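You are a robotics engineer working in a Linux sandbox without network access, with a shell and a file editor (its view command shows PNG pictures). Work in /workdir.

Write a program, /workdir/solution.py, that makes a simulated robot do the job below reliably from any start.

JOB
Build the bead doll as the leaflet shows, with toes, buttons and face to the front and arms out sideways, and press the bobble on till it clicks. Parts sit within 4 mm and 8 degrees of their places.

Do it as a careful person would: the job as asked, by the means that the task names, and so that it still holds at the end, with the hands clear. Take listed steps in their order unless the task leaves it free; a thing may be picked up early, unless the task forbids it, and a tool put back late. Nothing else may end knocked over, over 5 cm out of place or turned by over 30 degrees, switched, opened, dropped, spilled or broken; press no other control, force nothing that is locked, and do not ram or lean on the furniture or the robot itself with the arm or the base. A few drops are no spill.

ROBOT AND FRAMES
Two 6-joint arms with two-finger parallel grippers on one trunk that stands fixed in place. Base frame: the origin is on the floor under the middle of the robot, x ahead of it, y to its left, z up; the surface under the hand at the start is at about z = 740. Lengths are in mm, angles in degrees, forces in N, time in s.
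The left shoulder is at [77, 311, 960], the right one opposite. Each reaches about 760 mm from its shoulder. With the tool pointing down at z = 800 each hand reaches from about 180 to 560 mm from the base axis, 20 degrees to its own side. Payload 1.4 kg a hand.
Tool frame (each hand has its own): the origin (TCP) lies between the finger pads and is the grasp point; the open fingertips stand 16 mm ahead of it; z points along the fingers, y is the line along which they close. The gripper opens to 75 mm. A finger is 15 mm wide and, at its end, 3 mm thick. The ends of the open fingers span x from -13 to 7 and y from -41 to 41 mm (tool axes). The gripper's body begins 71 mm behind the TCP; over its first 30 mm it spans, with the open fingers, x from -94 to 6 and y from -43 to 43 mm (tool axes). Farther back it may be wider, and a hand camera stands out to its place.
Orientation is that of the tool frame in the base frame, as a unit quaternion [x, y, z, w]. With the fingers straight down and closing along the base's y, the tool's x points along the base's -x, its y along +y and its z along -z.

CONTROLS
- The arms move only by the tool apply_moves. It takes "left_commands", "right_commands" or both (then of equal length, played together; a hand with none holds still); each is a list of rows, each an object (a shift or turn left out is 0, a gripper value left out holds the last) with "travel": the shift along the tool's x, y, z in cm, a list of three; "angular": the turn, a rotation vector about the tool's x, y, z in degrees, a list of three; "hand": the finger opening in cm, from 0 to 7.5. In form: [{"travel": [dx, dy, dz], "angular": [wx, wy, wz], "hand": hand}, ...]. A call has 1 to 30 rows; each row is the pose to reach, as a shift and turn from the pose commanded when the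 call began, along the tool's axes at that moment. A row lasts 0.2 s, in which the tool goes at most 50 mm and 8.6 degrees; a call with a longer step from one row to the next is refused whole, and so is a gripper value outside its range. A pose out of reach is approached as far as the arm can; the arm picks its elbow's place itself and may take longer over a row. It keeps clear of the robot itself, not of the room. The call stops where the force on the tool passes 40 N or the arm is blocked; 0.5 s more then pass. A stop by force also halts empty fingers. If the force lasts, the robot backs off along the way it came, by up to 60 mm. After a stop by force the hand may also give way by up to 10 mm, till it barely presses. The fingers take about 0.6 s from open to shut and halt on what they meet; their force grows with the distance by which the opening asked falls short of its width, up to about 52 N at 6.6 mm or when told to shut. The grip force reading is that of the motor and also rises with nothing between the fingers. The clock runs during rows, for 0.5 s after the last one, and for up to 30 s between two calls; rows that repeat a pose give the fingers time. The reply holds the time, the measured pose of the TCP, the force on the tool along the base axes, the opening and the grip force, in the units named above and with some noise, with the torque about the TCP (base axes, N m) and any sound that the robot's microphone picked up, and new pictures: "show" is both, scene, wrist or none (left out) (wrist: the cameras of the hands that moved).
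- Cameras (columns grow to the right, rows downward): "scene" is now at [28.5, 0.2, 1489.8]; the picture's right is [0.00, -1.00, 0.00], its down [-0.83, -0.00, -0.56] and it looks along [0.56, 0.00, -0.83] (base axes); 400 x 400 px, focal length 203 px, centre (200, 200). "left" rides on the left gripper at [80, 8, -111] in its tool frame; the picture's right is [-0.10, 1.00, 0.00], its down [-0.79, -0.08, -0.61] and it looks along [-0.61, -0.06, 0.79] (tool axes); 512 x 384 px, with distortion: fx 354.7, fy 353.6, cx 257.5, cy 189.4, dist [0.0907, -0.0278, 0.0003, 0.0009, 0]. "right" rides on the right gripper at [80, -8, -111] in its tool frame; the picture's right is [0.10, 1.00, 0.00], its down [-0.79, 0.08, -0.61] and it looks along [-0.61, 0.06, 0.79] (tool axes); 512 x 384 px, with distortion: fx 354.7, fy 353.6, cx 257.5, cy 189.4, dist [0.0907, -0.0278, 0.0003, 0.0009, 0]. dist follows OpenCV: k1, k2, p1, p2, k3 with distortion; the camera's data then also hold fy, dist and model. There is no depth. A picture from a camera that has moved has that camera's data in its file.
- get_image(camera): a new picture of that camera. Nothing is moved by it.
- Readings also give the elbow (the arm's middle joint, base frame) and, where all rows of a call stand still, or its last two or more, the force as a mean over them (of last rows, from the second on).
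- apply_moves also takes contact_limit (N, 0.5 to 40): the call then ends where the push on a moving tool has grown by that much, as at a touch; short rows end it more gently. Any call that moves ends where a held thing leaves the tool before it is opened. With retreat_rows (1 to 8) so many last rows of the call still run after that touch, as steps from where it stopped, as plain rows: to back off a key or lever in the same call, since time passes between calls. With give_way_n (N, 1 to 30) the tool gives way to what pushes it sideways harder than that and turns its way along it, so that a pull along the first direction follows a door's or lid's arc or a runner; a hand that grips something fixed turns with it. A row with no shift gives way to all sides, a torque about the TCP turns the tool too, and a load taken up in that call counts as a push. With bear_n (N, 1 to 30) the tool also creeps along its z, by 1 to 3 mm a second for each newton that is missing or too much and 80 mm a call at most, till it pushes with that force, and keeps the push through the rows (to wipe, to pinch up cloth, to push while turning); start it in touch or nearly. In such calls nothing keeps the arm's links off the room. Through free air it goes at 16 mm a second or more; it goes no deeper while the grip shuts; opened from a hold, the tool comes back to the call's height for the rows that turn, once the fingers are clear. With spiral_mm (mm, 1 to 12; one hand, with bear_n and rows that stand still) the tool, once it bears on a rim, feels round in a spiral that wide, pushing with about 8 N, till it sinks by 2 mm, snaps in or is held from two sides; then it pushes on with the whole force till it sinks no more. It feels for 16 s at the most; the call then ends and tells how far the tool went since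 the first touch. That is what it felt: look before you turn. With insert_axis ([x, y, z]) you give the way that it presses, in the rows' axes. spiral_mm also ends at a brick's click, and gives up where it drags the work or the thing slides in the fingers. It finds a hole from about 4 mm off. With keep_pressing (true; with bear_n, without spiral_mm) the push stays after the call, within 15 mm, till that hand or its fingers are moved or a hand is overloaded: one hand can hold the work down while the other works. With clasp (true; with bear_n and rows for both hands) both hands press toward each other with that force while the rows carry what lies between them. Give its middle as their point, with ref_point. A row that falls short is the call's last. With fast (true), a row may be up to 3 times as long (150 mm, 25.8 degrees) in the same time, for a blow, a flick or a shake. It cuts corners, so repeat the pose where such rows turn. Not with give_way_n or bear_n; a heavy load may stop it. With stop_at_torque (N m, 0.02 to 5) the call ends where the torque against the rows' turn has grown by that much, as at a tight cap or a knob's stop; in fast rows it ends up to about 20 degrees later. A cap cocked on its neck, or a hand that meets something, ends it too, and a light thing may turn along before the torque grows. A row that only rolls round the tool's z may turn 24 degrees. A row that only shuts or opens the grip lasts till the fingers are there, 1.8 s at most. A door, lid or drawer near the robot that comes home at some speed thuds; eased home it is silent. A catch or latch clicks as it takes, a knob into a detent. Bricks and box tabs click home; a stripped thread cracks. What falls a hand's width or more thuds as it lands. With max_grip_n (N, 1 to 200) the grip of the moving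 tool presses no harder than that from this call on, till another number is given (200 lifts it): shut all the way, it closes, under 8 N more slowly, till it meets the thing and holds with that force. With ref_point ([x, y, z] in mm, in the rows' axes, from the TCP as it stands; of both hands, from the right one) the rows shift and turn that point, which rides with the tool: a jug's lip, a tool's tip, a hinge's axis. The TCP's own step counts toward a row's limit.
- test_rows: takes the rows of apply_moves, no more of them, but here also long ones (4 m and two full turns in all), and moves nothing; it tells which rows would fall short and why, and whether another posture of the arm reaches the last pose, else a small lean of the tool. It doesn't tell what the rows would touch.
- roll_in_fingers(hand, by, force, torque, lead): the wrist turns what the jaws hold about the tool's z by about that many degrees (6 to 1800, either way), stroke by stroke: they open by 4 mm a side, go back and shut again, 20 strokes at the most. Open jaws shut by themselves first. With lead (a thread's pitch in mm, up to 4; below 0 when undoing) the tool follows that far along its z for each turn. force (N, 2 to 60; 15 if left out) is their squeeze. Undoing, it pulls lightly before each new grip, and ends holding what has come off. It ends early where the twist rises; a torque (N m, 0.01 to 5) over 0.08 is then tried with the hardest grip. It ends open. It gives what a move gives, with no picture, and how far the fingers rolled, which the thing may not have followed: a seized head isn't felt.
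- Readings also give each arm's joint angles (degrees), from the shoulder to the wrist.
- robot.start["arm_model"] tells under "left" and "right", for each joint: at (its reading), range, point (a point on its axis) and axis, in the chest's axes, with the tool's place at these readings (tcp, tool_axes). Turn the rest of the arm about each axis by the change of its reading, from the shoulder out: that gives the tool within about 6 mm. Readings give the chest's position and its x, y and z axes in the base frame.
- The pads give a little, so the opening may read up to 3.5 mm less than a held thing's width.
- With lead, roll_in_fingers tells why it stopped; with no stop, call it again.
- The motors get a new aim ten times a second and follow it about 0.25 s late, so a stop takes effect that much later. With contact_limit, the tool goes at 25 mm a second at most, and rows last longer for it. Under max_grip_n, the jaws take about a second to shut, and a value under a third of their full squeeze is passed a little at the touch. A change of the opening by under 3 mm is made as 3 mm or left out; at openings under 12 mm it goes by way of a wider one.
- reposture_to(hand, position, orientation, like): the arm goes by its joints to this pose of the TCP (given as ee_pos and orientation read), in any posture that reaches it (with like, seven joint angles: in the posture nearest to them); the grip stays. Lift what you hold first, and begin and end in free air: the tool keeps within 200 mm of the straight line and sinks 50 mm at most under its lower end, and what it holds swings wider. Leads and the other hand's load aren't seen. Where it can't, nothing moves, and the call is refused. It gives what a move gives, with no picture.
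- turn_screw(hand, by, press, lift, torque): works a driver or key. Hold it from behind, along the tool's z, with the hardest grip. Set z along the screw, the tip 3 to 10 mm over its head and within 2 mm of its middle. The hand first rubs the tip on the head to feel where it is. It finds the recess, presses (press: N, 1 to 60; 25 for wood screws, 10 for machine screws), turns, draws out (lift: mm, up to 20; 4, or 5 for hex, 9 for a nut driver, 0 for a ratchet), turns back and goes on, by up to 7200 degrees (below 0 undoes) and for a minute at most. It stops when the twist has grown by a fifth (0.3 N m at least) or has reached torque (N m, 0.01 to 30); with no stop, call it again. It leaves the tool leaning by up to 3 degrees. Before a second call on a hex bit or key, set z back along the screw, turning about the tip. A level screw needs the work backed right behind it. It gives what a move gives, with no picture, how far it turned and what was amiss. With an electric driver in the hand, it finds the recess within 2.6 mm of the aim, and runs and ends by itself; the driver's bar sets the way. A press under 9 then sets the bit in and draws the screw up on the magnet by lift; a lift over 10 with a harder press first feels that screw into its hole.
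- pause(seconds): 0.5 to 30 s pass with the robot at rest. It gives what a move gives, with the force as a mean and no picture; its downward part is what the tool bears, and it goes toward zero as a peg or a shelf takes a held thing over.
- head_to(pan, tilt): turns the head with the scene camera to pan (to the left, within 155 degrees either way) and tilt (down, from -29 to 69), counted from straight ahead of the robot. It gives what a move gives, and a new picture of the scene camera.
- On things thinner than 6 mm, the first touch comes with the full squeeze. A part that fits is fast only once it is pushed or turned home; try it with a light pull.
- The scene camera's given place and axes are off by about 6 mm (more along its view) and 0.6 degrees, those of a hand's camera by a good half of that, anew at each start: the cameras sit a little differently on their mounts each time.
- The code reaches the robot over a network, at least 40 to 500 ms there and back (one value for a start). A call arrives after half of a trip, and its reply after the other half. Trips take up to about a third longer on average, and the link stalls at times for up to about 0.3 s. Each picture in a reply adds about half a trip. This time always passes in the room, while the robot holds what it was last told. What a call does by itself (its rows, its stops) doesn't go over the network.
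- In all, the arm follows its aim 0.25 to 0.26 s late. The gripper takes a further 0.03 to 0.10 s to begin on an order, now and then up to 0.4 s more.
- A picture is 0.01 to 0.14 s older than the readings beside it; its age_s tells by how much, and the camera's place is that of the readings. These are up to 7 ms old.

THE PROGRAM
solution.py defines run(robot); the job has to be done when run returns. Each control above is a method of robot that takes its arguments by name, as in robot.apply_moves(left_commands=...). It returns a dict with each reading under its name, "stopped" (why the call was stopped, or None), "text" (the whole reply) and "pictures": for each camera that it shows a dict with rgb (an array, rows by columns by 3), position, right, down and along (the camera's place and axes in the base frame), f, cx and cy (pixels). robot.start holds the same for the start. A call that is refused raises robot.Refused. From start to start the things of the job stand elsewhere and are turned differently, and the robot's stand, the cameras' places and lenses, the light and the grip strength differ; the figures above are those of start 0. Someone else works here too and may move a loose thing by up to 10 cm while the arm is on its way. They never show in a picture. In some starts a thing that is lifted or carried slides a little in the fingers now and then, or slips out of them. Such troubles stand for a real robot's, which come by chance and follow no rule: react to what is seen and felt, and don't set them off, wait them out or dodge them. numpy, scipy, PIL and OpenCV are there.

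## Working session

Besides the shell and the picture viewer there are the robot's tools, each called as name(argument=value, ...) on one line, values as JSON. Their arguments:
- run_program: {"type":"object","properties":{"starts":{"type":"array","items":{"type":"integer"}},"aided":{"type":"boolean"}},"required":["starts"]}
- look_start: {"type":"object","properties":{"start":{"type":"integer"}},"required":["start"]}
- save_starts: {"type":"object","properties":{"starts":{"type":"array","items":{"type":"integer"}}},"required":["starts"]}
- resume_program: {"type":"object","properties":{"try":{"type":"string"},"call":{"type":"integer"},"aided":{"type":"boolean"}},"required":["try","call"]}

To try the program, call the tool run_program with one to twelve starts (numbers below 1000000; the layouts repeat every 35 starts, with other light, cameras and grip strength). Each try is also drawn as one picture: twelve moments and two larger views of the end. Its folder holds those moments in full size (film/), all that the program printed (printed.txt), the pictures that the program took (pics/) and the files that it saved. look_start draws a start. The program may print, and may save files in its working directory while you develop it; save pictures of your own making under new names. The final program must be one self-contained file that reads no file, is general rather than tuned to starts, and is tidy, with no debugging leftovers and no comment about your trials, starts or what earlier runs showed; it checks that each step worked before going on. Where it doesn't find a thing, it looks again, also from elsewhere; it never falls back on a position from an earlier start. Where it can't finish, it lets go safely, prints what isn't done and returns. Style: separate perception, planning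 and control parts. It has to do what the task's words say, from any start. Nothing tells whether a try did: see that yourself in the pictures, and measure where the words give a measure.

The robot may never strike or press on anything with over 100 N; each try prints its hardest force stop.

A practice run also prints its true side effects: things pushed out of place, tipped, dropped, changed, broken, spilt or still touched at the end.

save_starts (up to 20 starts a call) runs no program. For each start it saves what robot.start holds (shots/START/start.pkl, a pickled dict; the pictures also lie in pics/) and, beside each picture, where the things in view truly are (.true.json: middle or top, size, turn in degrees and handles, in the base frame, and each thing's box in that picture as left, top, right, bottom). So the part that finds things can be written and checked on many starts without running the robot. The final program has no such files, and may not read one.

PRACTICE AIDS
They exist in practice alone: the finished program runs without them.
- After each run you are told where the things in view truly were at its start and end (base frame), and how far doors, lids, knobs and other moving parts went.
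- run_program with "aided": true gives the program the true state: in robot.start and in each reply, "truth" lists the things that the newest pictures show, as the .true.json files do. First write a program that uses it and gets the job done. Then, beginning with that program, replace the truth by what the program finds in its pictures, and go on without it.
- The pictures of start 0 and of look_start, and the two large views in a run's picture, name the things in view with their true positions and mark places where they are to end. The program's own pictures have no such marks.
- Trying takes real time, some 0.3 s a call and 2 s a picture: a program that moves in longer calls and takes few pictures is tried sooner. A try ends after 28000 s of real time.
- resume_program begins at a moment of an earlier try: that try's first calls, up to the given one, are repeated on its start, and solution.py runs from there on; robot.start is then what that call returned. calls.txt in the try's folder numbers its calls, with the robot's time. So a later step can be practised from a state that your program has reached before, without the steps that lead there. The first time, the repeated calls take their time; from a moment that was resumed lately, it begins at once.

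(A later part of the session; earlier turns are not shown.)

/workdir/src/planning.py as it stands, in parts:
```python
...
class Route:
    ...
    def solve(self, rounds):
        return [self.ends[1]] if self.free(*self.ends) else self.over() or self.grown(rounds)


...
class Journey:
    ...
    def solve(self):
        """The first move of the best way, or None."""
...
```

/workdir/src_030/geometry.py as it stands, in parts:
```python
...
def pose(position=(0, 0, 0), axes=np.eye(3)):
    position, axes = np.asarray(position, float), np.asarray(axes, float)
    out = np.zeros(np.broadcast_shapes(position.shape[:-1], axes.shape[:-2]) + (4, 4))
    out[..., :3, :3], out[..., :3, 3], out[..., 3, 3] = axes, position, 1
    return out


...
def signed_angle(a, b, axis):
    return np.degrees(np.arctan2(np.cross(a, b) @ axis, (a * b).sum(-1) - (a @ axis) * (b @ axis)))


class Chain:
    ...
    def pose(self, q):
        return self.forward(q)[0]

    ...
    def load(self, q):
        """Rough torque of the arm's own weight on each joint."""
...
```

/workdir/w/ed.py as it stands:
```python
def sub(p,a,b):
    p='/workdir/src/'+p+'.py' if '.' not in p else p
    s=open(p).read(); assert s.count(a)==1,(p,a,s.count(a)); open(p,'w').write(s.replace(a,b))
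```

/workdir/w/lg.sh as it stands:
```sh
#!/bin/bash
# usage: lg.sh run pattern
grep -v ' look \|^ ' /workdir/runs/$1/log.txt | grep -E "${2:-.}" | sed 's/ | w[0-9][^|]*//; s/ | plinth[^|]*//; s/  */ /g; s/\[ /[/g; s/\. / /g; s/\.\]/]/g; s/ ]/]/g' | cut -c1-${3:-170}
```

```bash
cd /workdir; w/lg.sh 033_start34 "trouble|=====|checked|found|search|plan|released" 175 | awk -F'[][]' '$2>=880' | head -75
```

```text
[891] released head est [473.7 61.7 915.3] y-90.0 t0.3 | true [478 71 915] y-90 t0
[893] checked head est [473.7 61.6 915.4] y-90.0 t0.4 | true [478 71 915] y-90 t0
[893] ===== wig cpu 197 wall 2630 pics 203 mem 332
[893] plan wig est [555.7 214.5 740] y-9.8 t0.2 | true [558 226 740] y-4 t0 | left w45.8 h80p10>h-90p10 cost 9.6 drop 0.0 to [335 25 740]
[922] plan wig est [556.9 215.2 740.4] y-5.0 t0.4 | true [559 226 740] y-5 t0| left w45.8 h86p9>h-89p10 cost 8.4 drop 0.0 to [335 25 740]
[927] plan wig est [555.7 215.6 772.7] y-5.1 t0.7 | true [558 227 773] y-5 t0| left w45.8 h86p9>h-89p10 cost 8.4 drop 0.0 to [335 25 740]
[930] trouble the left arm was stopped: stopped in row 5 (left hand): the arm was blocked; the commanded pose is now the measured one
[930] plan wig est [540.2 47.4 907.9] y-69.4 t14.1 | true [558 227 773] y-5 t0| left w45.8 h21p17>h31p10 cost 8.4 drop 0.0 to [365 160 740]
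[932] trouble the left arm was stopped: stopped in row 4 (left hand): the arm was blocked; the commanded pose is now the measured one
[932] plan wig est [512.7 65.6 806.9] y-69.6 t5.5 | true [558 227 773] y-5 t0| left w45.8 h21p6>h-59p10 cost 8.4 drop 0.0 to [335 25 740]
[934] trouble the left arm was stopped: stopped in row 2 (left hand): the arm was blocked (hand on something outside); the commanded pose is now the measured one
[934] plan wig est [546.5 95.8 810.3] y-3.3 t84.3 | true [558 227 773] y-5 t0| left w45.8 h86p-74>h-59p10 cost 8.4 drop 0.0 to [365 -65 740]
[972] released wig est [363.9 -66.7 740] y-151.8 t0.0 | true [369 -58 740] y-151 t0
[975] plan wig est [364 -66.8 740] y-151.9 t0.0 | true [369 -58 740] y-151 t0 | left w45.8 h-62p40>h-1p40 cost 1.7 drop 0.0 to [473.6 61.4 920.2]
[1023] plan wig est [363.9 -66.7 740.4] y-150.8 t0.0 | true [369 -58 740] y-151 t0| left w45.8 h-62p41>h-2p41 cost 1.0 drop 0.0 to [473.6 61.3 920.2]
[1037] plan wig est [365.8 -65.3 780.1] y-150.7 t2.6 | true [371 -56 779] y-151 t3| left w45.8 h-62p44>h-1p41 cost 1.0 drop 0.0 to [473.6 61.3 920.2]
[1045] trouble the left hand is held up
[1045] plan wig est [475.7 82.4 991.9] y-89.7 t2.2 | true [479 87 1006] y-90 t1| left w45.8 h-0p41>h-1p41 cost 4.1 drop 0.0 to [473.7 60.7 920.2]
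[1053] trouble the left hand is held up
[1053] plan wig est [474.2 77.9 987.5] y-89.0 t2.7 | true [476 78 1007] y-90 t1| left w45.8 h0p41>h-1p44 cost 7.1 drop 0.0 to [473.8 60.5 920.2]
[1061] trouble the left hand is held up
[1061] plan wig est [476.1 71.4 988.6] y-90.0 t2.4 | true [476 74 1002] y-91 t2| left w45.8 h-1p44>h29p45 cost 8.8 drop 0.0 to [365 160 740]
[1083] released wig est [363.5 161.1 740] y-59.2 t0.0 | true [370 167 740] y-59 t0
[1083] ===== shoe cpu 276 wall 3350 pics 224 mem 332
[1083] plan shoe est [477.4 74.5 756.6] y-82.8 t1.1 | true [487.4 80.3 756] y-82 t0 None
[1083] plan shoe est [477.4 74.5 756.6] y-82.8 t1.1 | true [487.4 80.3 756] y-82 t0 None
[1083] plan shoe est [477.4 74.5 756.6] y-82.8 t1.1 | true [487.4 80.3 756] y-82 t0 None
[1083] plan shoe est [477.4 74.5 756.6] y-82.8 t1.1 | true [487.4 80.3 756] y-82 t0 None
[1083] ===== wig cpu 288 wall 3362 pics 224 mem 332
[1083] ===== wig cpu 288 wall 3362 pics 224 mem 332
[1083] plan wig est [363.5 161.1 740] y-59.2 t0.0 | true [370 167 740] y-59 t0 | right w45.8 h31p50>h0p51 cost 2.0 drop 0.0 to [474.9 59.5 919.9]
[1106] ===== wig cpu 292 wall 3410 pics 229 mem 332
[1106] plan wig est [364.7 161.4 740.4] y-59.2 t0.5 | true [370 167 740] y-59 t0| right w45.8 h31p49>h0p50 cost 1.4 drop 0.0 to [475.6 59.3 920.1]
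[1111] plan wig est [363.7 160 772.8] y-58.7 t1.3 | true [369 166 772] y-59 t1| right w45.8 h31p49>h0p51 cost 1.4 drop 0.0 to [475.7 59.3 920]
[1239] trouble the wig does not go onto its peg
[1239] plan wig est [482 56.3 959.2] y-88.4 t1.3 | true [487 65 954] y-88 t1| right w45.8 h2p50>h1p49 cost 4.4 drop 0.0 to [478.8 54.9 920.1]
[1247] plan wig est [481.9 56.4 993.2] y-87.9 t1.1 | true [487 65 993] y-88 t1| right w45.8 h3p50>h1p48 cost 4.4 drop 0.0 to [480.3 55.4 920.1]
[1279] released wig est [483.5 55.8 921.2] y-83.3 t0.5 | true [489 65 921] y-83 t0
[1281] checked wig est [483.4 56.2 921.2] y-83.5 t0.5 | true [489 65 921] y-83 t0
[1281] ===== skirt cpu 313 wall 4157 pics 259 mem 332
[1281] plan skirt est [483.9 56.1 806.8] y99.0 t0.1 | true [489 65 807] y96 t0 None
[1281] plan skirt est [483.9 56.1 806.8] y99.0 t0.1 | true [489 65 807] y96 t0 None
[1281] plan skirt est [483.9 56.1 806.8] y99.0 t0.1 | true [489 65 807] y96 t0 None
[1281] plan skirt est [483.9 56.1 806.8] y99.0 t0.1 | true [489 65 807] y96 t0 None
[1281] ===== bodice cpu 324 wall 4167 pics 259 mem 332
[1281] plan bodice est [484 55.4 871.2] y-73.6 t0.5 | true [489 64 871] y-73 t0 None
[1281] ===== bodice cpu 325 wall 4169 pics 259 mem 332
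[1281] plan bodice est [484 55.4 871.2] y-73.6 t0.5 | true [489 64 871] y-73 t0 None
[1281] ===== bodice cpu 326 wall 4170 pics 259 mem 332
[1281] plan bodice est [484 55.4 871.2] y-73.6 t0.5 | true [489 64 871] y-73 t0 None
[1281] ===== bodice cpu 328 wall 4171 pics 259 mem 332
[1281] plan bodice est [484 55.4 871.2] y-73.6 t0.5 | true [489 64 871] y-73 t0 None
[1281] ===== head cpu 329 wall 4173 pics 259 mem 332
[1281] plan head est [483.5 56 915.3] y-61.2 t0.6 | true [489 65 915] y-62 t0 None
[1281] plan wig est [483.4 56.2 921.2] y-83.5 t0.5 | true [489 65 921] y-83 t0 | right w45.8 h26p50>h50p50 cost 2.9 drop 0.0 to [365 145 740]
[1316] plan wig est [483.6 55.3 1001.6] y-84.1 t0.7 | true [488 65 1001] y-82 t0| right w45.8 h26p49>h50p50 cost 0.6 drop 0.0 to [365 130 740]
[1342] released wig est [363.3 132.6 740] y-61.7 t0.0 | true [368 142 740] y-60 t0
[1342] ===== head cpu 344 wall 4319 pics 268 mem 332
[1342] plan head est [484.2 55.5 915.4] y-61.6 t0.5 | true [489 65 915] y-62 t0 | left w38 h-22p40>h-48p40 cost 1.4 drop 0.0 to [484.3 55.7 914.3]
[1355] trouble the left hand is held up
[1361] trouble the left hand is held up
[1361] plan head est [484.5 55.5 915.4] y-61.6 t0.5 | true [489 65 915] y-62 t0 | right w38 h48p45>h22p45 cost 1.5 drop 0.0 to [484.5 55.7 914.3]
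[1382] plan head est [484.1 55.5 915.5] y-64.2 t0.7 | true [488 65 915] y-63 t0| right w38 h48p45>h24p45 cost 0.7 drop 0.0 to [484.3 55.6 914.3]
[1393] released head est [484 55.4 915.1] y-87.2 t0.2 | true [488 65 915] y-86 t0
[1395] checked head est [483.9 55.3 915.2] y-87.1 t0.3 | true [488 65 915] y-86 t0
[1395] ===== wig cpu 355 wall 4442 pics 278 mem 332
[1395] plan wig est [363.3 132.4 740] y-61.7 t0.0 | true [368 142 740] y-60 t0 | right w45.8 h28p50>h2p50 cost 5.0 drop 0.0 to [484.1 55.2 920.1]
[1411] plan wig est [363.6 133.5 740.4] y-60.0 t0.5 | true [367 142 740] y-60 t0| right w45.8 h30p49>h2p50 cost 4.3 drop 0.0 to [484.1 55.5 920.2]
[1415] plan wig est [363 132.1 774.3] y-59.8 t0.6 | true [367 141 774] y-60 t0| right w45.8 h30p49>h2p50 cost 4.3 drop 0.0 to [484.2 55.5 920.1]
[1443] released wig est [483 56.3 921.7] y-87.8 t0.4 | true [489 65 921] y-87 t0
[1445] checked wig est [483.2 56.3 921.5] y-88.1 t0.4 | true [489 65 921] y-87 t0
[1445] ===== hat cpu 365 wall 4583 pics 291 mem 332
[1445] plan hat est [303.9 -136.2 739.6] y0.0 t0.1 | true [311 -129 740] y-64 t0 | left w29.6 h-90p40>h-7p40 cost 2.3 drop 0.0 to [483.1 56.3 953.8]
[1466] trouble the left hand is held up
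[1472] trouble the left hand is held up
```

```bash
cd /workdir; sed -n 926,940p runs/033_start34/moves.txt | cut -c1-330; grep -n "^\[92[7-9]\]\|^\[93[0-9]\]" runs/033_start34/log.txt | cut -c1-220; ls runs/033_start34/*.pkl | tr '\n' ' '
```

```text
926 apply_moves left 4 {} [557.6, 221.0, 795.8] [1.4, -0.2, -0.8] 46.8 27.5 None {"left joints allow a turn about the tool's z of": [10.0, -20.0]}
927 apply_moves left 1 {'show': 'wrist'} [557.6, 221.1, 795.8] [2.1, -0.5, -0.2] 46.8 27.2 None {'left_mean force': [2.06, -0.04, -0.15], 'right_mean force': [0.58, -0.12, 0.33], "left joints allow a turn about the tool's z of": [10.0, -20.0]}
928 apply_moves left 30 {} [607.7, 79.5, 1036.2] [7.0, -2.6, 4.8] 46.8 27.5 None {"left joints allow a turn about the tool's z of": [10.0, -60.0]}
929 apply_moves left 24 {} [554.7, 52.8, 969.3] [-1.3, -0.4, -0.5] 46.8 27.0 stopped in row 5 (left hand): the arm was blocked; the commanded pose is now the measured one {"left joints allow a turn about the tool's z of": [0.0, 0.0], 'stops so far': 1, 'stopped in row 5 (left hand)': 'the arm was blocked; the commanded pose is n
930 reposture_to left 0 {'hand': 'left', 'position': [554.7, 52.8, 969.3], 'orientation': [-0.175, 0.958, -0.086, 0.21], 'like': [25.1, 61.6, 0.0, 14.8, 78.0, 95.8, 44.5]} [538.0, 62.1, 928.3] [-11.3, 5.4, -4.1] 46.8 26.8 None {'stops so far': 1}
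931 apply_moves left 22 {} [531.9, 73.9, 890.5] [-10.5, 4.7, -3.7] 46.8 27.5 stopped in row 4 (left hand): the arm was blocked; the commanded pose is now the measured one {"left joints allow a turn about the tool's z of": [0.0, -70.0], 'stops so far': 2, 'stopped in row 4 (left hand)': 'the arm was blocked; the commanded pose is
932 reposture_to left 0 {'hand': 'left', 'position': [531.9, 73.9, 890.5], 'orientation': [-0.173, 0.979, -0.026, 0.104], 'like': [23.6, 67.8, 0.0, 18.8, 81.7, 94.2, 43.2]} [515.4, 77.1, 831.3] [-18.1, 8.3, 5.3] 46.8 27.2 stopped (left hand): the arm was blocked (hand on something outside); the commanded pose is now the measured
933 apply_moves left 17 {} [554.9, 119.2, 809.6] [-9.6, 3.5, 8.1] 46.8 27.8 stopped in row 2 (left hand): the arm was blocked (hand on something outside); the commanded pose is now the measured one {'left hand out of reach, approached as far as the arm can': "row 1 (row 1: the arm can't take that pose from this posture; short by
934 reposture_to left 0 {'hand': 'left', 'position': [554.9, 119.2, 809.6], 'orientation': [-0.555, 0.588, -0.382, -0.448], 'like': [1.1, 96.3, 0.0, 16.8, 82.4, 18.6, 76.6]} [555.6, 120.1, 810.0] [-11.4, 3.9, 8.9] 46.8 27.2 None {'stops so far': 4}
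935 apply_moves left 30 {} [389.5, -61.9, 896.5] [0.3, -1.3, 7.8] 46.8 27.1 None {"left joints allow a turn about the tool's z of": [120.0, -120.0], 'stops so far': 4}
936 apply_moves left 7 {} [371.7, -49.2, 801.4] [-1.2, 0.1, -1.4] 46.8 27.8 None {"left joints allow a turn about the tool's z of": [110.0, -130.0], 'stops so far': 4}
937 apply_moves left 1 {'show': 'wrist'} [373.2, -50.8, 803.2] [-0.5, 0.6, -0.3] 46.8 27.4 None {'left_mean force': [-0.99, 0.66, -1.29], 'right_mean force': [0.05, 0.02, -0.21], "left joints allow a turn about the tool's z of": [110.0, -130.0], 'stops so far': 4}
938 apply_moves left 6 {} [377.7, -53.1, 798.5] [2.1, -1.8, -0.6] 46.8 27.5 None {"left joints allow a turn about the tool's z of": [110.0, -130.0], 'stops so far': 4}
939 apply_moves left 5 {} [374.9, -49.9, 795.1] [1.4, -1.3, -0.4] 46.8 27.9 None {"left joints allow a turn about the tool's z of": [110.0, -130.0], 'stops so far': 4}
940 apply_moves left 4 {} [377.1, -52.4, 793.4] [2.2, -2.4, -0.9] 46.8 27.2 None {"left joints allow a turn about the tool's z of": [110.0, -130.0], 'stops so far': 4}
377:[927]    look left wig.71 
378:[927] lifted wig est [555.7 215.6 772.7] y-5.1 t0.7 | true [558. 227. 773.] y-5 t0 | w46.8 inhand [ 0.9 -0.1 24.1]
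379:[927] plan wig est [555.7 215.6 772.7] y-5.1 t0.7 | true [558. 227. 773.] y-5 t0 | w46.8 inhand [ 0.9 -0.1 24.1] | left w45.8 h86p9>h-89p10 cost 8.4 drop 0.0 to [335.  25. 740.]
380:[930] trouble  the left arm was stopped: stopped in row 5 (left hand): the arm was blocked; the commanded pose is now the measured one
381:[930] plan wig est [540.2  47.4 907.9] y-69.4 t14.1 | true [558. 227. 773.] y-5 t0 | w46.8 inhand [ 0.9 -0.1 24.1] | left w45.8 h21p17>h31p10 cost 8.4 drop 0.0 to [365. 160. 740.]
382:[932] trouble  the left arm was stopped: stopped in row 4 (left hand): the arm was blocked; the commanded pose is now the measured one
383:[932] plan wig est [512.7  65.6 806.9] y-69.6 t5.5 | true [558. 227. 773.] y-5 t0 | w46.8 inhand [ 0.9 -0.1 24.1] | left w45.8 h21p6>h-59p10 cost 8.4 drop 0.0 to [335.  25. 740.]
384:[934] trouble  the left arm was stopped: stopped in row 2 (left hand): the arm was blocked (hand on something outside); the commanded pose is now the measured one
385:[934] plan wig est [546.5  95.8 810.3] y-3.3 t84.3 | true [558. 227. 773.] y-5 t0 | w46.8 inhand [ 0.9 -0.1 24.1] | left w45.8 h86p-74>h-59p10 cost 8.4 drop 0.0 to [365. -65. 740.]
386:[937]    look left hat.87 wig.66 bobb.90 
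387:[937] hover wig est [363.5 -64.7 774.9] y-149.2 t1.5 | true [369. -56. 774.] y-149 t2 | plinth est [473.6  61.7] y-90.5 true [489.0, 65.0] y-84 t0 | w46.8 inhand [ 0.9 -0.1 24.1]
runs/033_start34/none_1083.pkl runs/033_start34/none_1281.pkl runs/033_start34/state_1083_shoe.pkl runs/033_start34/state_1106_wig.pkl runs/033_start34/state_1281_skirt.pkl runs/033_start34/state_1342_head.pkl runs/033_start34/state_1395_wig.pkl runs/033_start34/state_142_stocking.pkl runs/033_start34/state_1445_hat.pkl runs/033_start34/state_1564_arm.pkl runs/033_start34/state_1587_arm.pkl runs/033_start34/state_1607_arm.pkl runs/033_start34/state_1625_arm.pkl runs/033_start34/state_1627_hat.pkl runs/033_start34/state_277_skirt.pkl runs/033_start34/state_343_flounce.pkl runs/033_start34/state_34_shoe.pkl runs/033_start34/state_401_sash.pkl runs/033_start34/state_461_bodice.pkl runs/033_start34/state_518_arm.pkl runs/033_start34/state_520_arm.pkl runs/033_start34/state_523_arm.pkl runs/033_start34/state_526_arm.pkl runs/033_start34/state_547_arm.pkl runs/033_start34/state_557_arm.pkl runs/033_start34/state_581_arm.pkl runs/033_start34/state_587_arm.pkl runs/033_start34/state_721_arm.pkl runs/033_start34/state_779_ruff.pkl runs/033_start34/state_829_head.pkl runs/033_start34/state_893_wig.pkl 
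```

```bash
cd /workdir; cat src/geometry.py
```

```text
import numpy as np
from scipy.spatial.transform import Rotation
# ---- begin
# ======================================================================================
# Geometry: poses are 4 x 4 matrices, lengths in mm, angles in degrees
# ======================================================================================
X, Y, Z = np.eye(3)
SIDES = ("left", "right")


def opposite(side):
    return SIDES[side == SIDES[0]]


def unit(v):
    return v / np.linalg.norm(v, axis=-1, keepdims=True)


def wrap(angle):
    return (angle + 180.0) % 360.0 - 180.0


def skew(v):
    return np.cross(np.eye(3), np.asarray(v, float)[..., None, :])


def turn(axis, angle):
    """Rotation matrices about one unit axis."""
    k = skew(axis)
    a = np.radians(angle)[..., None, None]
    return np.eye(3) + np.sin(a) * k + (1 - np.cos(a)) * (k @ k)


def rotation(vector):
    return Rotation.from_rotvec(np.array(vector, float), degrees=True).as_matrix()


def rotation_vector(matrix):
    return Rotation.from_matrix(matrix).as_rotvec(degrees=True)


def pose(position=(0, 0, 0), axes=np.eye(3)):
    position, axes = np.asarray(position, float), np.asarray(axes, float)
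    out = np.zeros(np.broadcast_shapes(position.shape[:-1], axes.shape[:-2]) + (4, 4))
    out[..., :3, :3], out[..., :3, 3], out[..., 3, 3] = axes, position, 1
    return out


def inverse(t):
    axes = np.swapaxes(t[..., :3, :3], -1, -2)
    return pose(-(axes @ t[..., :3, 3:])[..., 0], axes)


def apply(t, points):
    return points @ np.swapaxes(t[..., :3, :3], -1, -2) + t[..., None, :3, 3]


def shifted(t, shift):
    return pose(t[..., :3, 3] + shift, t[..., :3, :3])


def nudged(t, step):
    """The pose after a shift and a turn, both along its own axes."""
    return t @ pose(step[..., :3], rotation(step[..., 3:]))


def step_between(a, b):
    """The inverse of nudged."""
    d = inverse(a) @ b
    return np.concatenate([d[..., :3, 3], rotation_vector(d[..., :3, :3])], -1)


def upright(position, yaw=0.0):
    return pose(position, turn(Z, yaw))


def yaw_of(t):
    return np.degrees(np.arctan2(t[..., 1, 0] - t[..., 0, 1], t[..., 0, 0] + t[..., 1, 1]))


def tilt_of(t):
    return np.degrees(np.arccos(np.clip(t[..., 2, 2], -1, 1)))


def bearing(v):
    return np.degrees(np.arctan2(v[..., 1], v[..., 0]))


def tool_axes(heading, pitch):
    """Fingers down, swung forward by pitch, with the hand's camera looking along heading."""
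    return turn(Z, heading) @ turn(Y, 180.0 - np.asarray(pitch, float))


def signed_angle(a, b, axis):
    return np.degrees(np.arctan2(np.cross(a, b) @ axis, (a * b).sum(-1) - (a @ axis) * (b @ axis)))


class Chain:
    """Kinematics of one arm, for many postures at once."""

    JOINTS = [0, 1, 3, 4, 5, 6]
    MASSES = np.array([1.3, 1.0, 0.45, 0.4, 0.7])

    def __init__(self, start, side):
        model = start["arm_model"][side]
        chest = pose(start["chest position"], np.transpose(start["chest axes"]))
        self.home = np.array(model["at"])[self.JOINTS]
        self.low, self.high = np.array(model["range"])[self.JOINTS].T
        self.points = apply(chest, np.array(model["point"])[self.JOINTS])
        self.axes = unit(np.array(model["axis"])[self.JOINTS] @ chest[:3, :3].T)
        self.tool = chest @ pose(model["tcp"], rotation(rotation_vector(np.transpose(model["tool_axes"]))))
        self.base = self.points[0]
        self.wrist = self.points[5] + self.axes[5] * ((self.points[4] - self.points[5]) @ self.axes[5])

    def forward(self, q):
        """The tool's pose, and a point on each joint's axis and its direction."""
        q = np.asarray(q, float)
        frame, points, axes = np.eye(4), [], []
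        for i, (point, axis) in enumerate(zip(self.points, self.axes)):
            r = turn(axis, q[..., i] - self.home[i])
            frame = frame @ pose(point - r @ point, r)
            points.append(frame[..., :3, :3] @ point + frame[..., :3, 3])
            axes.append(frame[..., :3, :3] @ axis)
        return frame @ self.tool, np.stack(points, -2), np.stack(axes, -2)

    def pose(self, q):
        return self.forward(q)[0]

    def jacobian(self, q, point=None):
        """Shift of a point that rides with the tool, and turn of the tool, for a degree of each joint."""
        tool, points, axes = self.forward(q)
        point = tool[:3, 3] if point is None else point
        return np.vstack([np.radians(np.cross(axes, point - points)).T, axes.T])

    def load(self, q):
        """Rough torque of the arm's own weight on each joint."""
        tool, points, axes = self.forward(q)
        centres = np.concatenate([(points[..., 1:3, :] + points[..., 2:4, :]) / 2, points[..., 4:, :],
                                  apply(tool, np.array([[-45.0, 0, -85]]))], -2)
        carried = np.triu(np.tile(self.MASSES, (6, 1)), -1)
        moments = carried @ centres - carried.sum(1)[:, None] * points
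        return 0.00981 * (axes[..., 1] * moments[..., 0] - axes[..., 0] * moments[..., 1])

    def solve(self, tool):
        """Joint angles for tool poses, and by how many degrees the elbow is from being stretched out."""
        yaw_axis, pitch_axis, swing_axis, roll_axis = self.axes[[0, 1, 4, 5]]
        motion = tool @ inverse(self.tool)
        wrist = motion[..., :3, :3] @ self.wrist + motion[..., :3, 3]
        yaw = signed_angle(self.wrist - self.base, wrist - self.base, yaw_axis)
        back = turn(yaw_axis, -yaw)
        rest = back @ motion[..., :3, :3]
        pointing = rest @ roll_axis
        sense = np.sign(np.cross(swing_axis, roll_axis) @ pitch_axis)
        swing = sense * np.degrees(np.arcsin(np.clip(pointing @ pitch_axis, -1, 1)) - np.arcsin(roll_axis @ pitch_axis))
        pitch = signed_angle(roll_axis, pointing, pitch_axis)
        before_roll = turn(pitch_axis, pitch) @ turn(swing_axis, swing)
        roll = signed_angle(swing_axis, (np.swapaxes(before_roll, -1, -2) @ rest) @ swing_axis, roll_axis)
        reach = ((back @ (wrist - self.base)[..., None])[..., 0] + self.base - self.points[1]
                 - turn(pitch_axis, pitch) @ (self.wrist - self.points[3]))
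        upper, fore = self.points[2] - self.points[1], self.points[3] - self.points[2]
        cosine = ((reach ** 2).sum(-1) - upper @ upper - fore @ fore) / (2 * np.linalg.norm(upper) * np.linalg.norm(fore))
        bend = np.degrees(np.arccos(np.clip(cosine, -1, 1)))
        elbow = bend - signed_angle(upper, fore, pitch_axis)
        shoulder = signed_angle(upper + turn(pitch_axis, elbow) @ fore, reach, pitch_axis)
        q = self.home + np.stack([yaw, shoulder, elbow, pitch - shoulder - elbow, swing, roll], -1)
        middle = (self.low + self.high) / 2
        return middle + wrap(q - middle), np.where(np.abs(cosine) < 1, bend - 12, -90.0)

    def room(self, q):
        """By how many degrees the joints keep off their limits."""
        return np.minimum(q - self.low, self.high - q).min(-1)
```

```bash
cd /workdir/w; export OMP_NUM_THREADS=1 OPENBLAS_NUM_THREADS=1; sed -n 929p ../runs/033_start34/moves.txt | cut -c300-900; sed -n 933p ../runs/033_start34/moves.txt | cut -c200-900; cat > t1.py <<'E'
from armdbg import *
B=dev.U(open('/workdir/runs/033_start34/state_893_wig.pkl','rb')).load(); c=B.arms['left'].chain
print(c.low,c.high,c.home)
for e in (0,5,10,14.8,20,25,30,35):
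    q=np.array([25.1,61.6,e,78,95.8,44.5]); print(e,c.solve(c.pose(q)))
print(c.pose(np.array([25.1,61.6,14.8,78,95.8,44.5]))[:3,3])
E
python t1.py
```

```text
locked; the commanded pose is now the measured one'}
'left hand out of reach, approached as far as the arm can': "row 1 (row 1: the arm can't take that pose from this posture; short by 34.0 mm and 4.0 degrees)", "left joints allow a turn about the tool's z of": [0.0, -40.0], 'stops so far': 4, 'stopped in row 2 (left hand)': 'the arm was blocked (hand on something outside); the commanded pose is now the measured one'}
[-148.  -88.    2.  -88.    2. -118.] [173. 118. 175.  88. 178. 118.] [-34.5   5.3  99.9  75.2  90.6 -34. ]
0 (array([25.1, 48.2, 27.5, 63.9, 95.8, 44.5]), array(1.8))
5 (array([25.1, 53. , 22.5, 69. , 95.8, 44.5]), array(-3.2))
10 (array([25.1, 57.9, 17.5, 74.2, 95.8, 44.5]), array(-8.2))
14.8 (array([25.1, 61.6, 14.8, 78. , 95.8, 44.5]), array(-10.9))
20 (array([25.1, 61.6, 20. , 78. , 95.8, 44.5]), array(-5.8))
25 (array([25.1, 61.6, 25. , 78. , 95.8, 44.5]), array(-0.8))
30 (array([25.1, 61.6, 30. , 78. , 95.8, 44.5]), array(4.2))
35 (array([25.1, 61.6, 35. , 78. , 95.8, 44.5]), array(9.2))
[554.9  52.8 969.2]
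```

```bash
cd /workdir; python - <<'E'
import sys; sys.path.insert(0,'/workdir/w')
from ed import sub
sub('geometry','''        self.base = self.points[0]
''','''        self.base = self.points[0]
        # An elbow that is nearly straight may fold the wrong way.
        self.low[2] = self.home[2] - signed_angle(*np.diff(self.points[1:4], axis=0), self.axes[1]) + 9
''')
sub('planning','self.arm.chain.low + 3, self.arm.chain.high - 3)','self.arm.chain.low + 10, self.arm.chain.high - 6)')
E
w/lg.sh 033_start34 "trouble|found|search|plan|released|clos" 165 | awk -F'[][]' '$2>=515 && $2<=600' ; echo; w/lg.sh 033_start13 "trouble|found|search|plan|released|clos" 165 | awk -F'[][]' '$2<=200'; echo;  w/lg.sh 033_start4 "trouble|found|search|plan|released|clos" 165 | awk -F'[][]' '$2<=200'
```

```text
[518] released bodice est [473 62.2 871.4] y-91.2 t0.6 | true [478 71 871] y-91 t0
[518] plan arm est [664.2 92.1 791.7] y70.2 t1.1 | true [668.2 102 791.4] y71 t1 | left w8.4 h-60p55>h-41p54 cost 12.3 drop 0.0 to [473.5 89 891.4]
[520] trouble the arm is not as it was
[520] plan arm est [646.8 43.2 791.6] y-93.3 t1.0 | true [650.8 54 791.4] y-109 t2 | right w8.4 h47p54>h50p53 cost 7.6 drop 0.0 to [472.6 34.9 891]
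[523] trouble the arm is not as it was
[523] plan arm est [664.2 91.9 791.6] y70.1 t1.1 | true [668.2 102 791.4] y71 t1 | left w8.4 h-60p55>h-41p54 cost 15.3 drop 0.0 to [473.7 88.9 891.5]
[526] trouble the arm is not as it was
[526] plan arm est [664.6 92.7 791.7] y48.1 t0.9 | true [668.2 102 791.4] y71 t1 | left w25.5 h-22p51>h95p-68 cost 16.1 drop 0.0 to [332.8 124.2 910.7] taker w8.4 h1
[542] before closing arm est [664.4 93 791.9] y55.1 t0.7 | true [668.2 102 791.4] y71 t1
[544] trouble the fingers did not close round the arm
[557] plan arm est [669.7 90.7 792.6] y43.1 t0.7 | true [670.4 102.7 792.4] y39 t2 | left w25.5 h-7p55>h106p-60 cost 19.2 drop 0.0 to [462.7 213.2 1051.6] taker w8.4
[574] before closing arm est [669.5 89.8 792.1] y39.9 t1.6 | true [670.4 102.7 792.4] y39 t2
[576] trouble the fingers did not close round the arm
[587] plan arm est [668 90.9 792.2] y29.7 t2.2 | true [672.4 104.3 791.4] y26 t2 | left w19.2 h-10p55>h87p-62 cost 20.5 drop 0.0 to [424.8 156.9 979.8] taker w8.4 h9

[34] plan shoe est [580.4 -26.5 739.9] y174.8 t0.0 | true [579 -24.4 740] y174 t0 | right w20.4 h75p45>h80p45 cost 10.4 drop 0.0 to [260 115 740]
[52] before closing shoe est [580.6 -26.5 739.8] y174.8 t0.0 | true [579 -24.4 740] y174 t0
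[54] closed shoe est [581.4 -26.6 740.1] y175.1 t0.3 | true [580.2 -24.5 740] y175 t1
[54] plan shoe est [581.4 -26.6 740.1] y175.1 t0.3 | true [580.2 -24.5 740] y175 t1| right w20.4 h74p45>h79p45 cost 9.7 drop 0.0 to [260 115 740]
[60] plan shoe est [581.9 -29.4 776.4] y168.2 t23.3 | true [581.2 -23.5 776] y175 t1
[60] plan shoe est [581.9 -29.4 776.4] y168.2 t23.3 | true [581.2 -23.5 776] y175 t1| right w20.4 h74p45>h74p45 cost 20.6 drop 0.0 to [305 220 752]
[78] released shoe est [304.7 219.3 752] y167.9 t23.3 | true [306.2 222.5 740] y175 t0
[78] trouble no way was found to move the shoe
[78] plan shoe est [337.1 -78.8 740] y-103.3 t0.0 | true [337.3 -76.1 740] y-103 t0 | left w20.4 h-33p45>h21p45 cost 2.7 drop 0.0 to [452.2 75.6 755.8]
[93] before closing shoe est [337.4 -78.7 740.2] y-103.6 t0.1 | true [337.3 -76.1 740] y-103 t0
[95] closed shoe est [337.3 -79.1 740.4] y-102.8 t0.7 | true [336.3 -76.1 740] y-103 t0
[95] plan shoe est [337.3 -79.1 740.4] y-102.8 t0.7 | true [336.3 -76.1 740] y-103 t0| left w20.4 h-33p45>h20p44 cost 2.7 drop 0.0 to [452.1 75.5 755.8]
[99] plan shoe est [336.8 -76.8 774.7] y-102.8 t1.8 | true [337.3 -74 774] y-102 t0| left w20.4 h-33p45>h21p43 cost 4.8 drop 0.0 to [452.1 75.5 755.8]
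[136] released shoe est [452.1 75.9 756] y-48.0 t0.7 | true [451.1 78.4 756] y-48 t0
[136] search {'shoe': 1} [array([306.6, 227.8, 755.2])]
[141] plan shoe est [301.8 222.7 752] y170.9 t23.3 | true [306.2 222.5 740] y175 t0 | left w20.4 h90p-33>h-129p-10 cost 3.9 drop 0.0 to [472 53.2 755.9]
[146] trouble the shoe is not as it was
[147] search {'shoe': 1} [array([303.4, 231.5, 755.2])]
[152] plan shoe est [301.9 222.7 752] y171.1 t23.3 | true [306.2 222.5 740] y175 t0 | left w20.4 h90p-33>h-129p-10 cost 6.9 drop 0.0 to [472 53.2 755.9]
[157] trouble the shoe is not as it was
[158] search {'shoe': 1} [array([303.4, 231.5, 755.2])]
[163] plan shoe est [302 222.8 752] y171.3 t23.3 | true [306.2 222.5 740] y175 t0 | left w20.4 h90p-33>h-129p-10 cost 9.9 drop 0.0 to [472 53.1 755.9]
[168] trouble the shoe is not as it was
[169] search {'shoe': 1} [array([303.5, 231.6, 755.2])]
[174] plan shoe est [302.1 222.8 752] y171.6 t23.3 | true [306.2 222.5 740] y175 t0 | left w20.4 h-90p33>h10p10 cost 10.2 drop 0.0 to [380 -35 740]
[179] trouble the shoe is not as it was
[180] search {'shoe': 1} [array([303.6, 231.6, 755.2])]
[185] found shoe est [306.1 220.7 740.1] y175.6 t0.0 | true [306.2 222.5 740] y175 t0
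[185] plan shoe est [306.1 220.7 740.1] y175.6 t0.0 | true [306.2 222.5 740] y175 t0 | left w20.4 h-104p-0>h50p0 cost 10.2 drop 0.0 to [260 115 740]
[198] before closing shoe est [306.1 220.5 740.1] y175.7 t0.0 | true [306.2 222.5 740] y175 t0
[200] closed shoe est [306.4 220.4 740] y176.0 t0.4 | true [306.3 222.5 740] y176 t0
[200] plan shoe est [306.4 220.4 740] y176.0 t0.4 | true [306.3 222.5 740] y176 t0| left w20.4 h-105p0>h49p0 cost 9.5 drop 0.0 to [260 115 740]

[34] plan shoe est [443.6 -95.3 740] y21.2 t0.0 | true [445.4 -86.2 740] y22 t0 | left w39.8 h21p40>h-60p40 cost 3.8 drop 0.0 to [520.5 55 755.9]
[50] before closing shoe est [442.7 -95.4 740.1] y20.3 t0.1 | true [445.4 -86.2 740] y22 t0
[52] trouble the fingers did not close round the shoe
[61] plan shoe est [247.5 63.1 739.9] y78.9 t0.0 | true [463.4 -91.6 740] y10 t0 | left w20.4 h-1p-10>h-135p-10 cost 3.7 drop 0.0 to [521.3 54.8 755.9]
[74] before closing shoe est [247.6 63.1 740] y78.7 t0.0 | true [248.7 68.8 740] y79 t0
[76] closed shoe est [248 63.6 740.1] y80.8 t0.4 | true [249.8 72.5 740] y75 t0
[76] plan shoe est [248 63.6 740.1] y80.8 t0.4 | true [249.8 72.5 740] y75 t0| left w20.4 h-1p-10>h-112p-10 cost 9.5 drop 0.0 to [275 115 740]
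[80] plan shoe est [247.7 64.6 773.3] y80.6 t1.1 | true [248.8 72.5 773] y75 t1| left w20.4 h-1p-9>h-111p-9 cost 9.5 drop 0.0 to [275 115 740]
[94] released shoe est [274.6 112.7 740] y-30.4 t0.0 | true [274.6 118.3 740] y-29 t0
[98] plan shoe est [273.8 112.8 739.9] y-30.2 t0.1 | true [274.6 118.3 740] y-29 t0 | right w20.4 h80p45>h55p45 cost 2.8 drop 0.0 to [521.3 55 756]
[107] trouble the shoe is not as it was
[108] search {'shoe': 2} [array([270.2, 106.8, 746.4])]
[113] found shoe est [367.5 106.9 740.1] y0.7 t0.1 | true [367.8 114.5 740] y1 t0
[126] found shoe est [460.4 -98.8 740] y89.7 t0.0 | true [463.4 -91.6 740] y10 t0
[126] plan shoe est [460.4 -98.8 740] y89.7 t0.0 | true [463.4 -91.6 740] y10 t0 | left w20.4 h-160p-10>h56p-10 cost 6.6 drop 0.0 to [504.1 79.5 755.9]
[131] trouble the shoe is not as it was
[135] plan shoe est [459.7 -101.8 740] y19.3 t0.3 | true [463.4 -91.6 740] y10 t0 | left w39.8 h19p45>h-55p45 cost 7.1 drop 0.0 to [520.8 55.2 756]
[147] before closing shoe est [459.8 -100.8 740.3] y8.6 t1.2 | true [463.4 -91.6 740] y10 t0
[149] trouble the fingers did not close round the shoe
[163] plan shoe est [467.2 -107.1 740.5] y36.2 t1.0 | true [469.7 -99.1 740] y34 t0 | right w20.4 h106p30>h10p30 cost 9.9 drop 0.0 to [515 -140 740]
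[177] before closing shoe est [467 -107.6 739.9] y33.6 t1.1 | true [469.7 -99.1 740] y34 t0
[179] closed shoe est [466.8 -107.5 740] y33.9 t1.0 | true [469.6 -99.2 740] y35 t1
[179] plan shoe est [466.8 -107.5 740] y33.9 t1.0 | true [469.6 -99.2 740] y35 t1| right w20.4 h104p31>h10p30 cost 9.3 drop 0.0 to [515 -140 740]
[183] plan shoe est [469 -107.8 776.6] y33.3 t0.9 | true [471.7 -99.1 776] y34 t1| right w20.4 h103p31>h10p30 cost 9.3 drop 0.0 to [515 -140 740]
```

```bash
cd /workdir; ls; wc -l src/*.py; cat solution.py; ls runs | tail -20
```

```text
pics
runs
shots
solution.py
src
src_027
src_030
start0
w
   174 src/control.py
   265 src/doll.py
   173 src/geometry.py
   151 src/hands.py
   450 src/job.py
   517 src/planning.py
   416 src/scene.py
   229 src/shapes.py
   234 src/vision.py
   253 src/world.py
  2862 total
import sys; sys.path.insert(0,'/workdir/w')
import dev
def run(robot): dev.run(robot, {})
030_start16
030_start17
030_start24
030_start31
030_start33
030_start6
031_start16
032_start16
033_start11
033_start13
033_start15
033_start19
033_start26
033_start27
033_start29
033_start30
033_start32
033_start34
033_start4
033_start5
```

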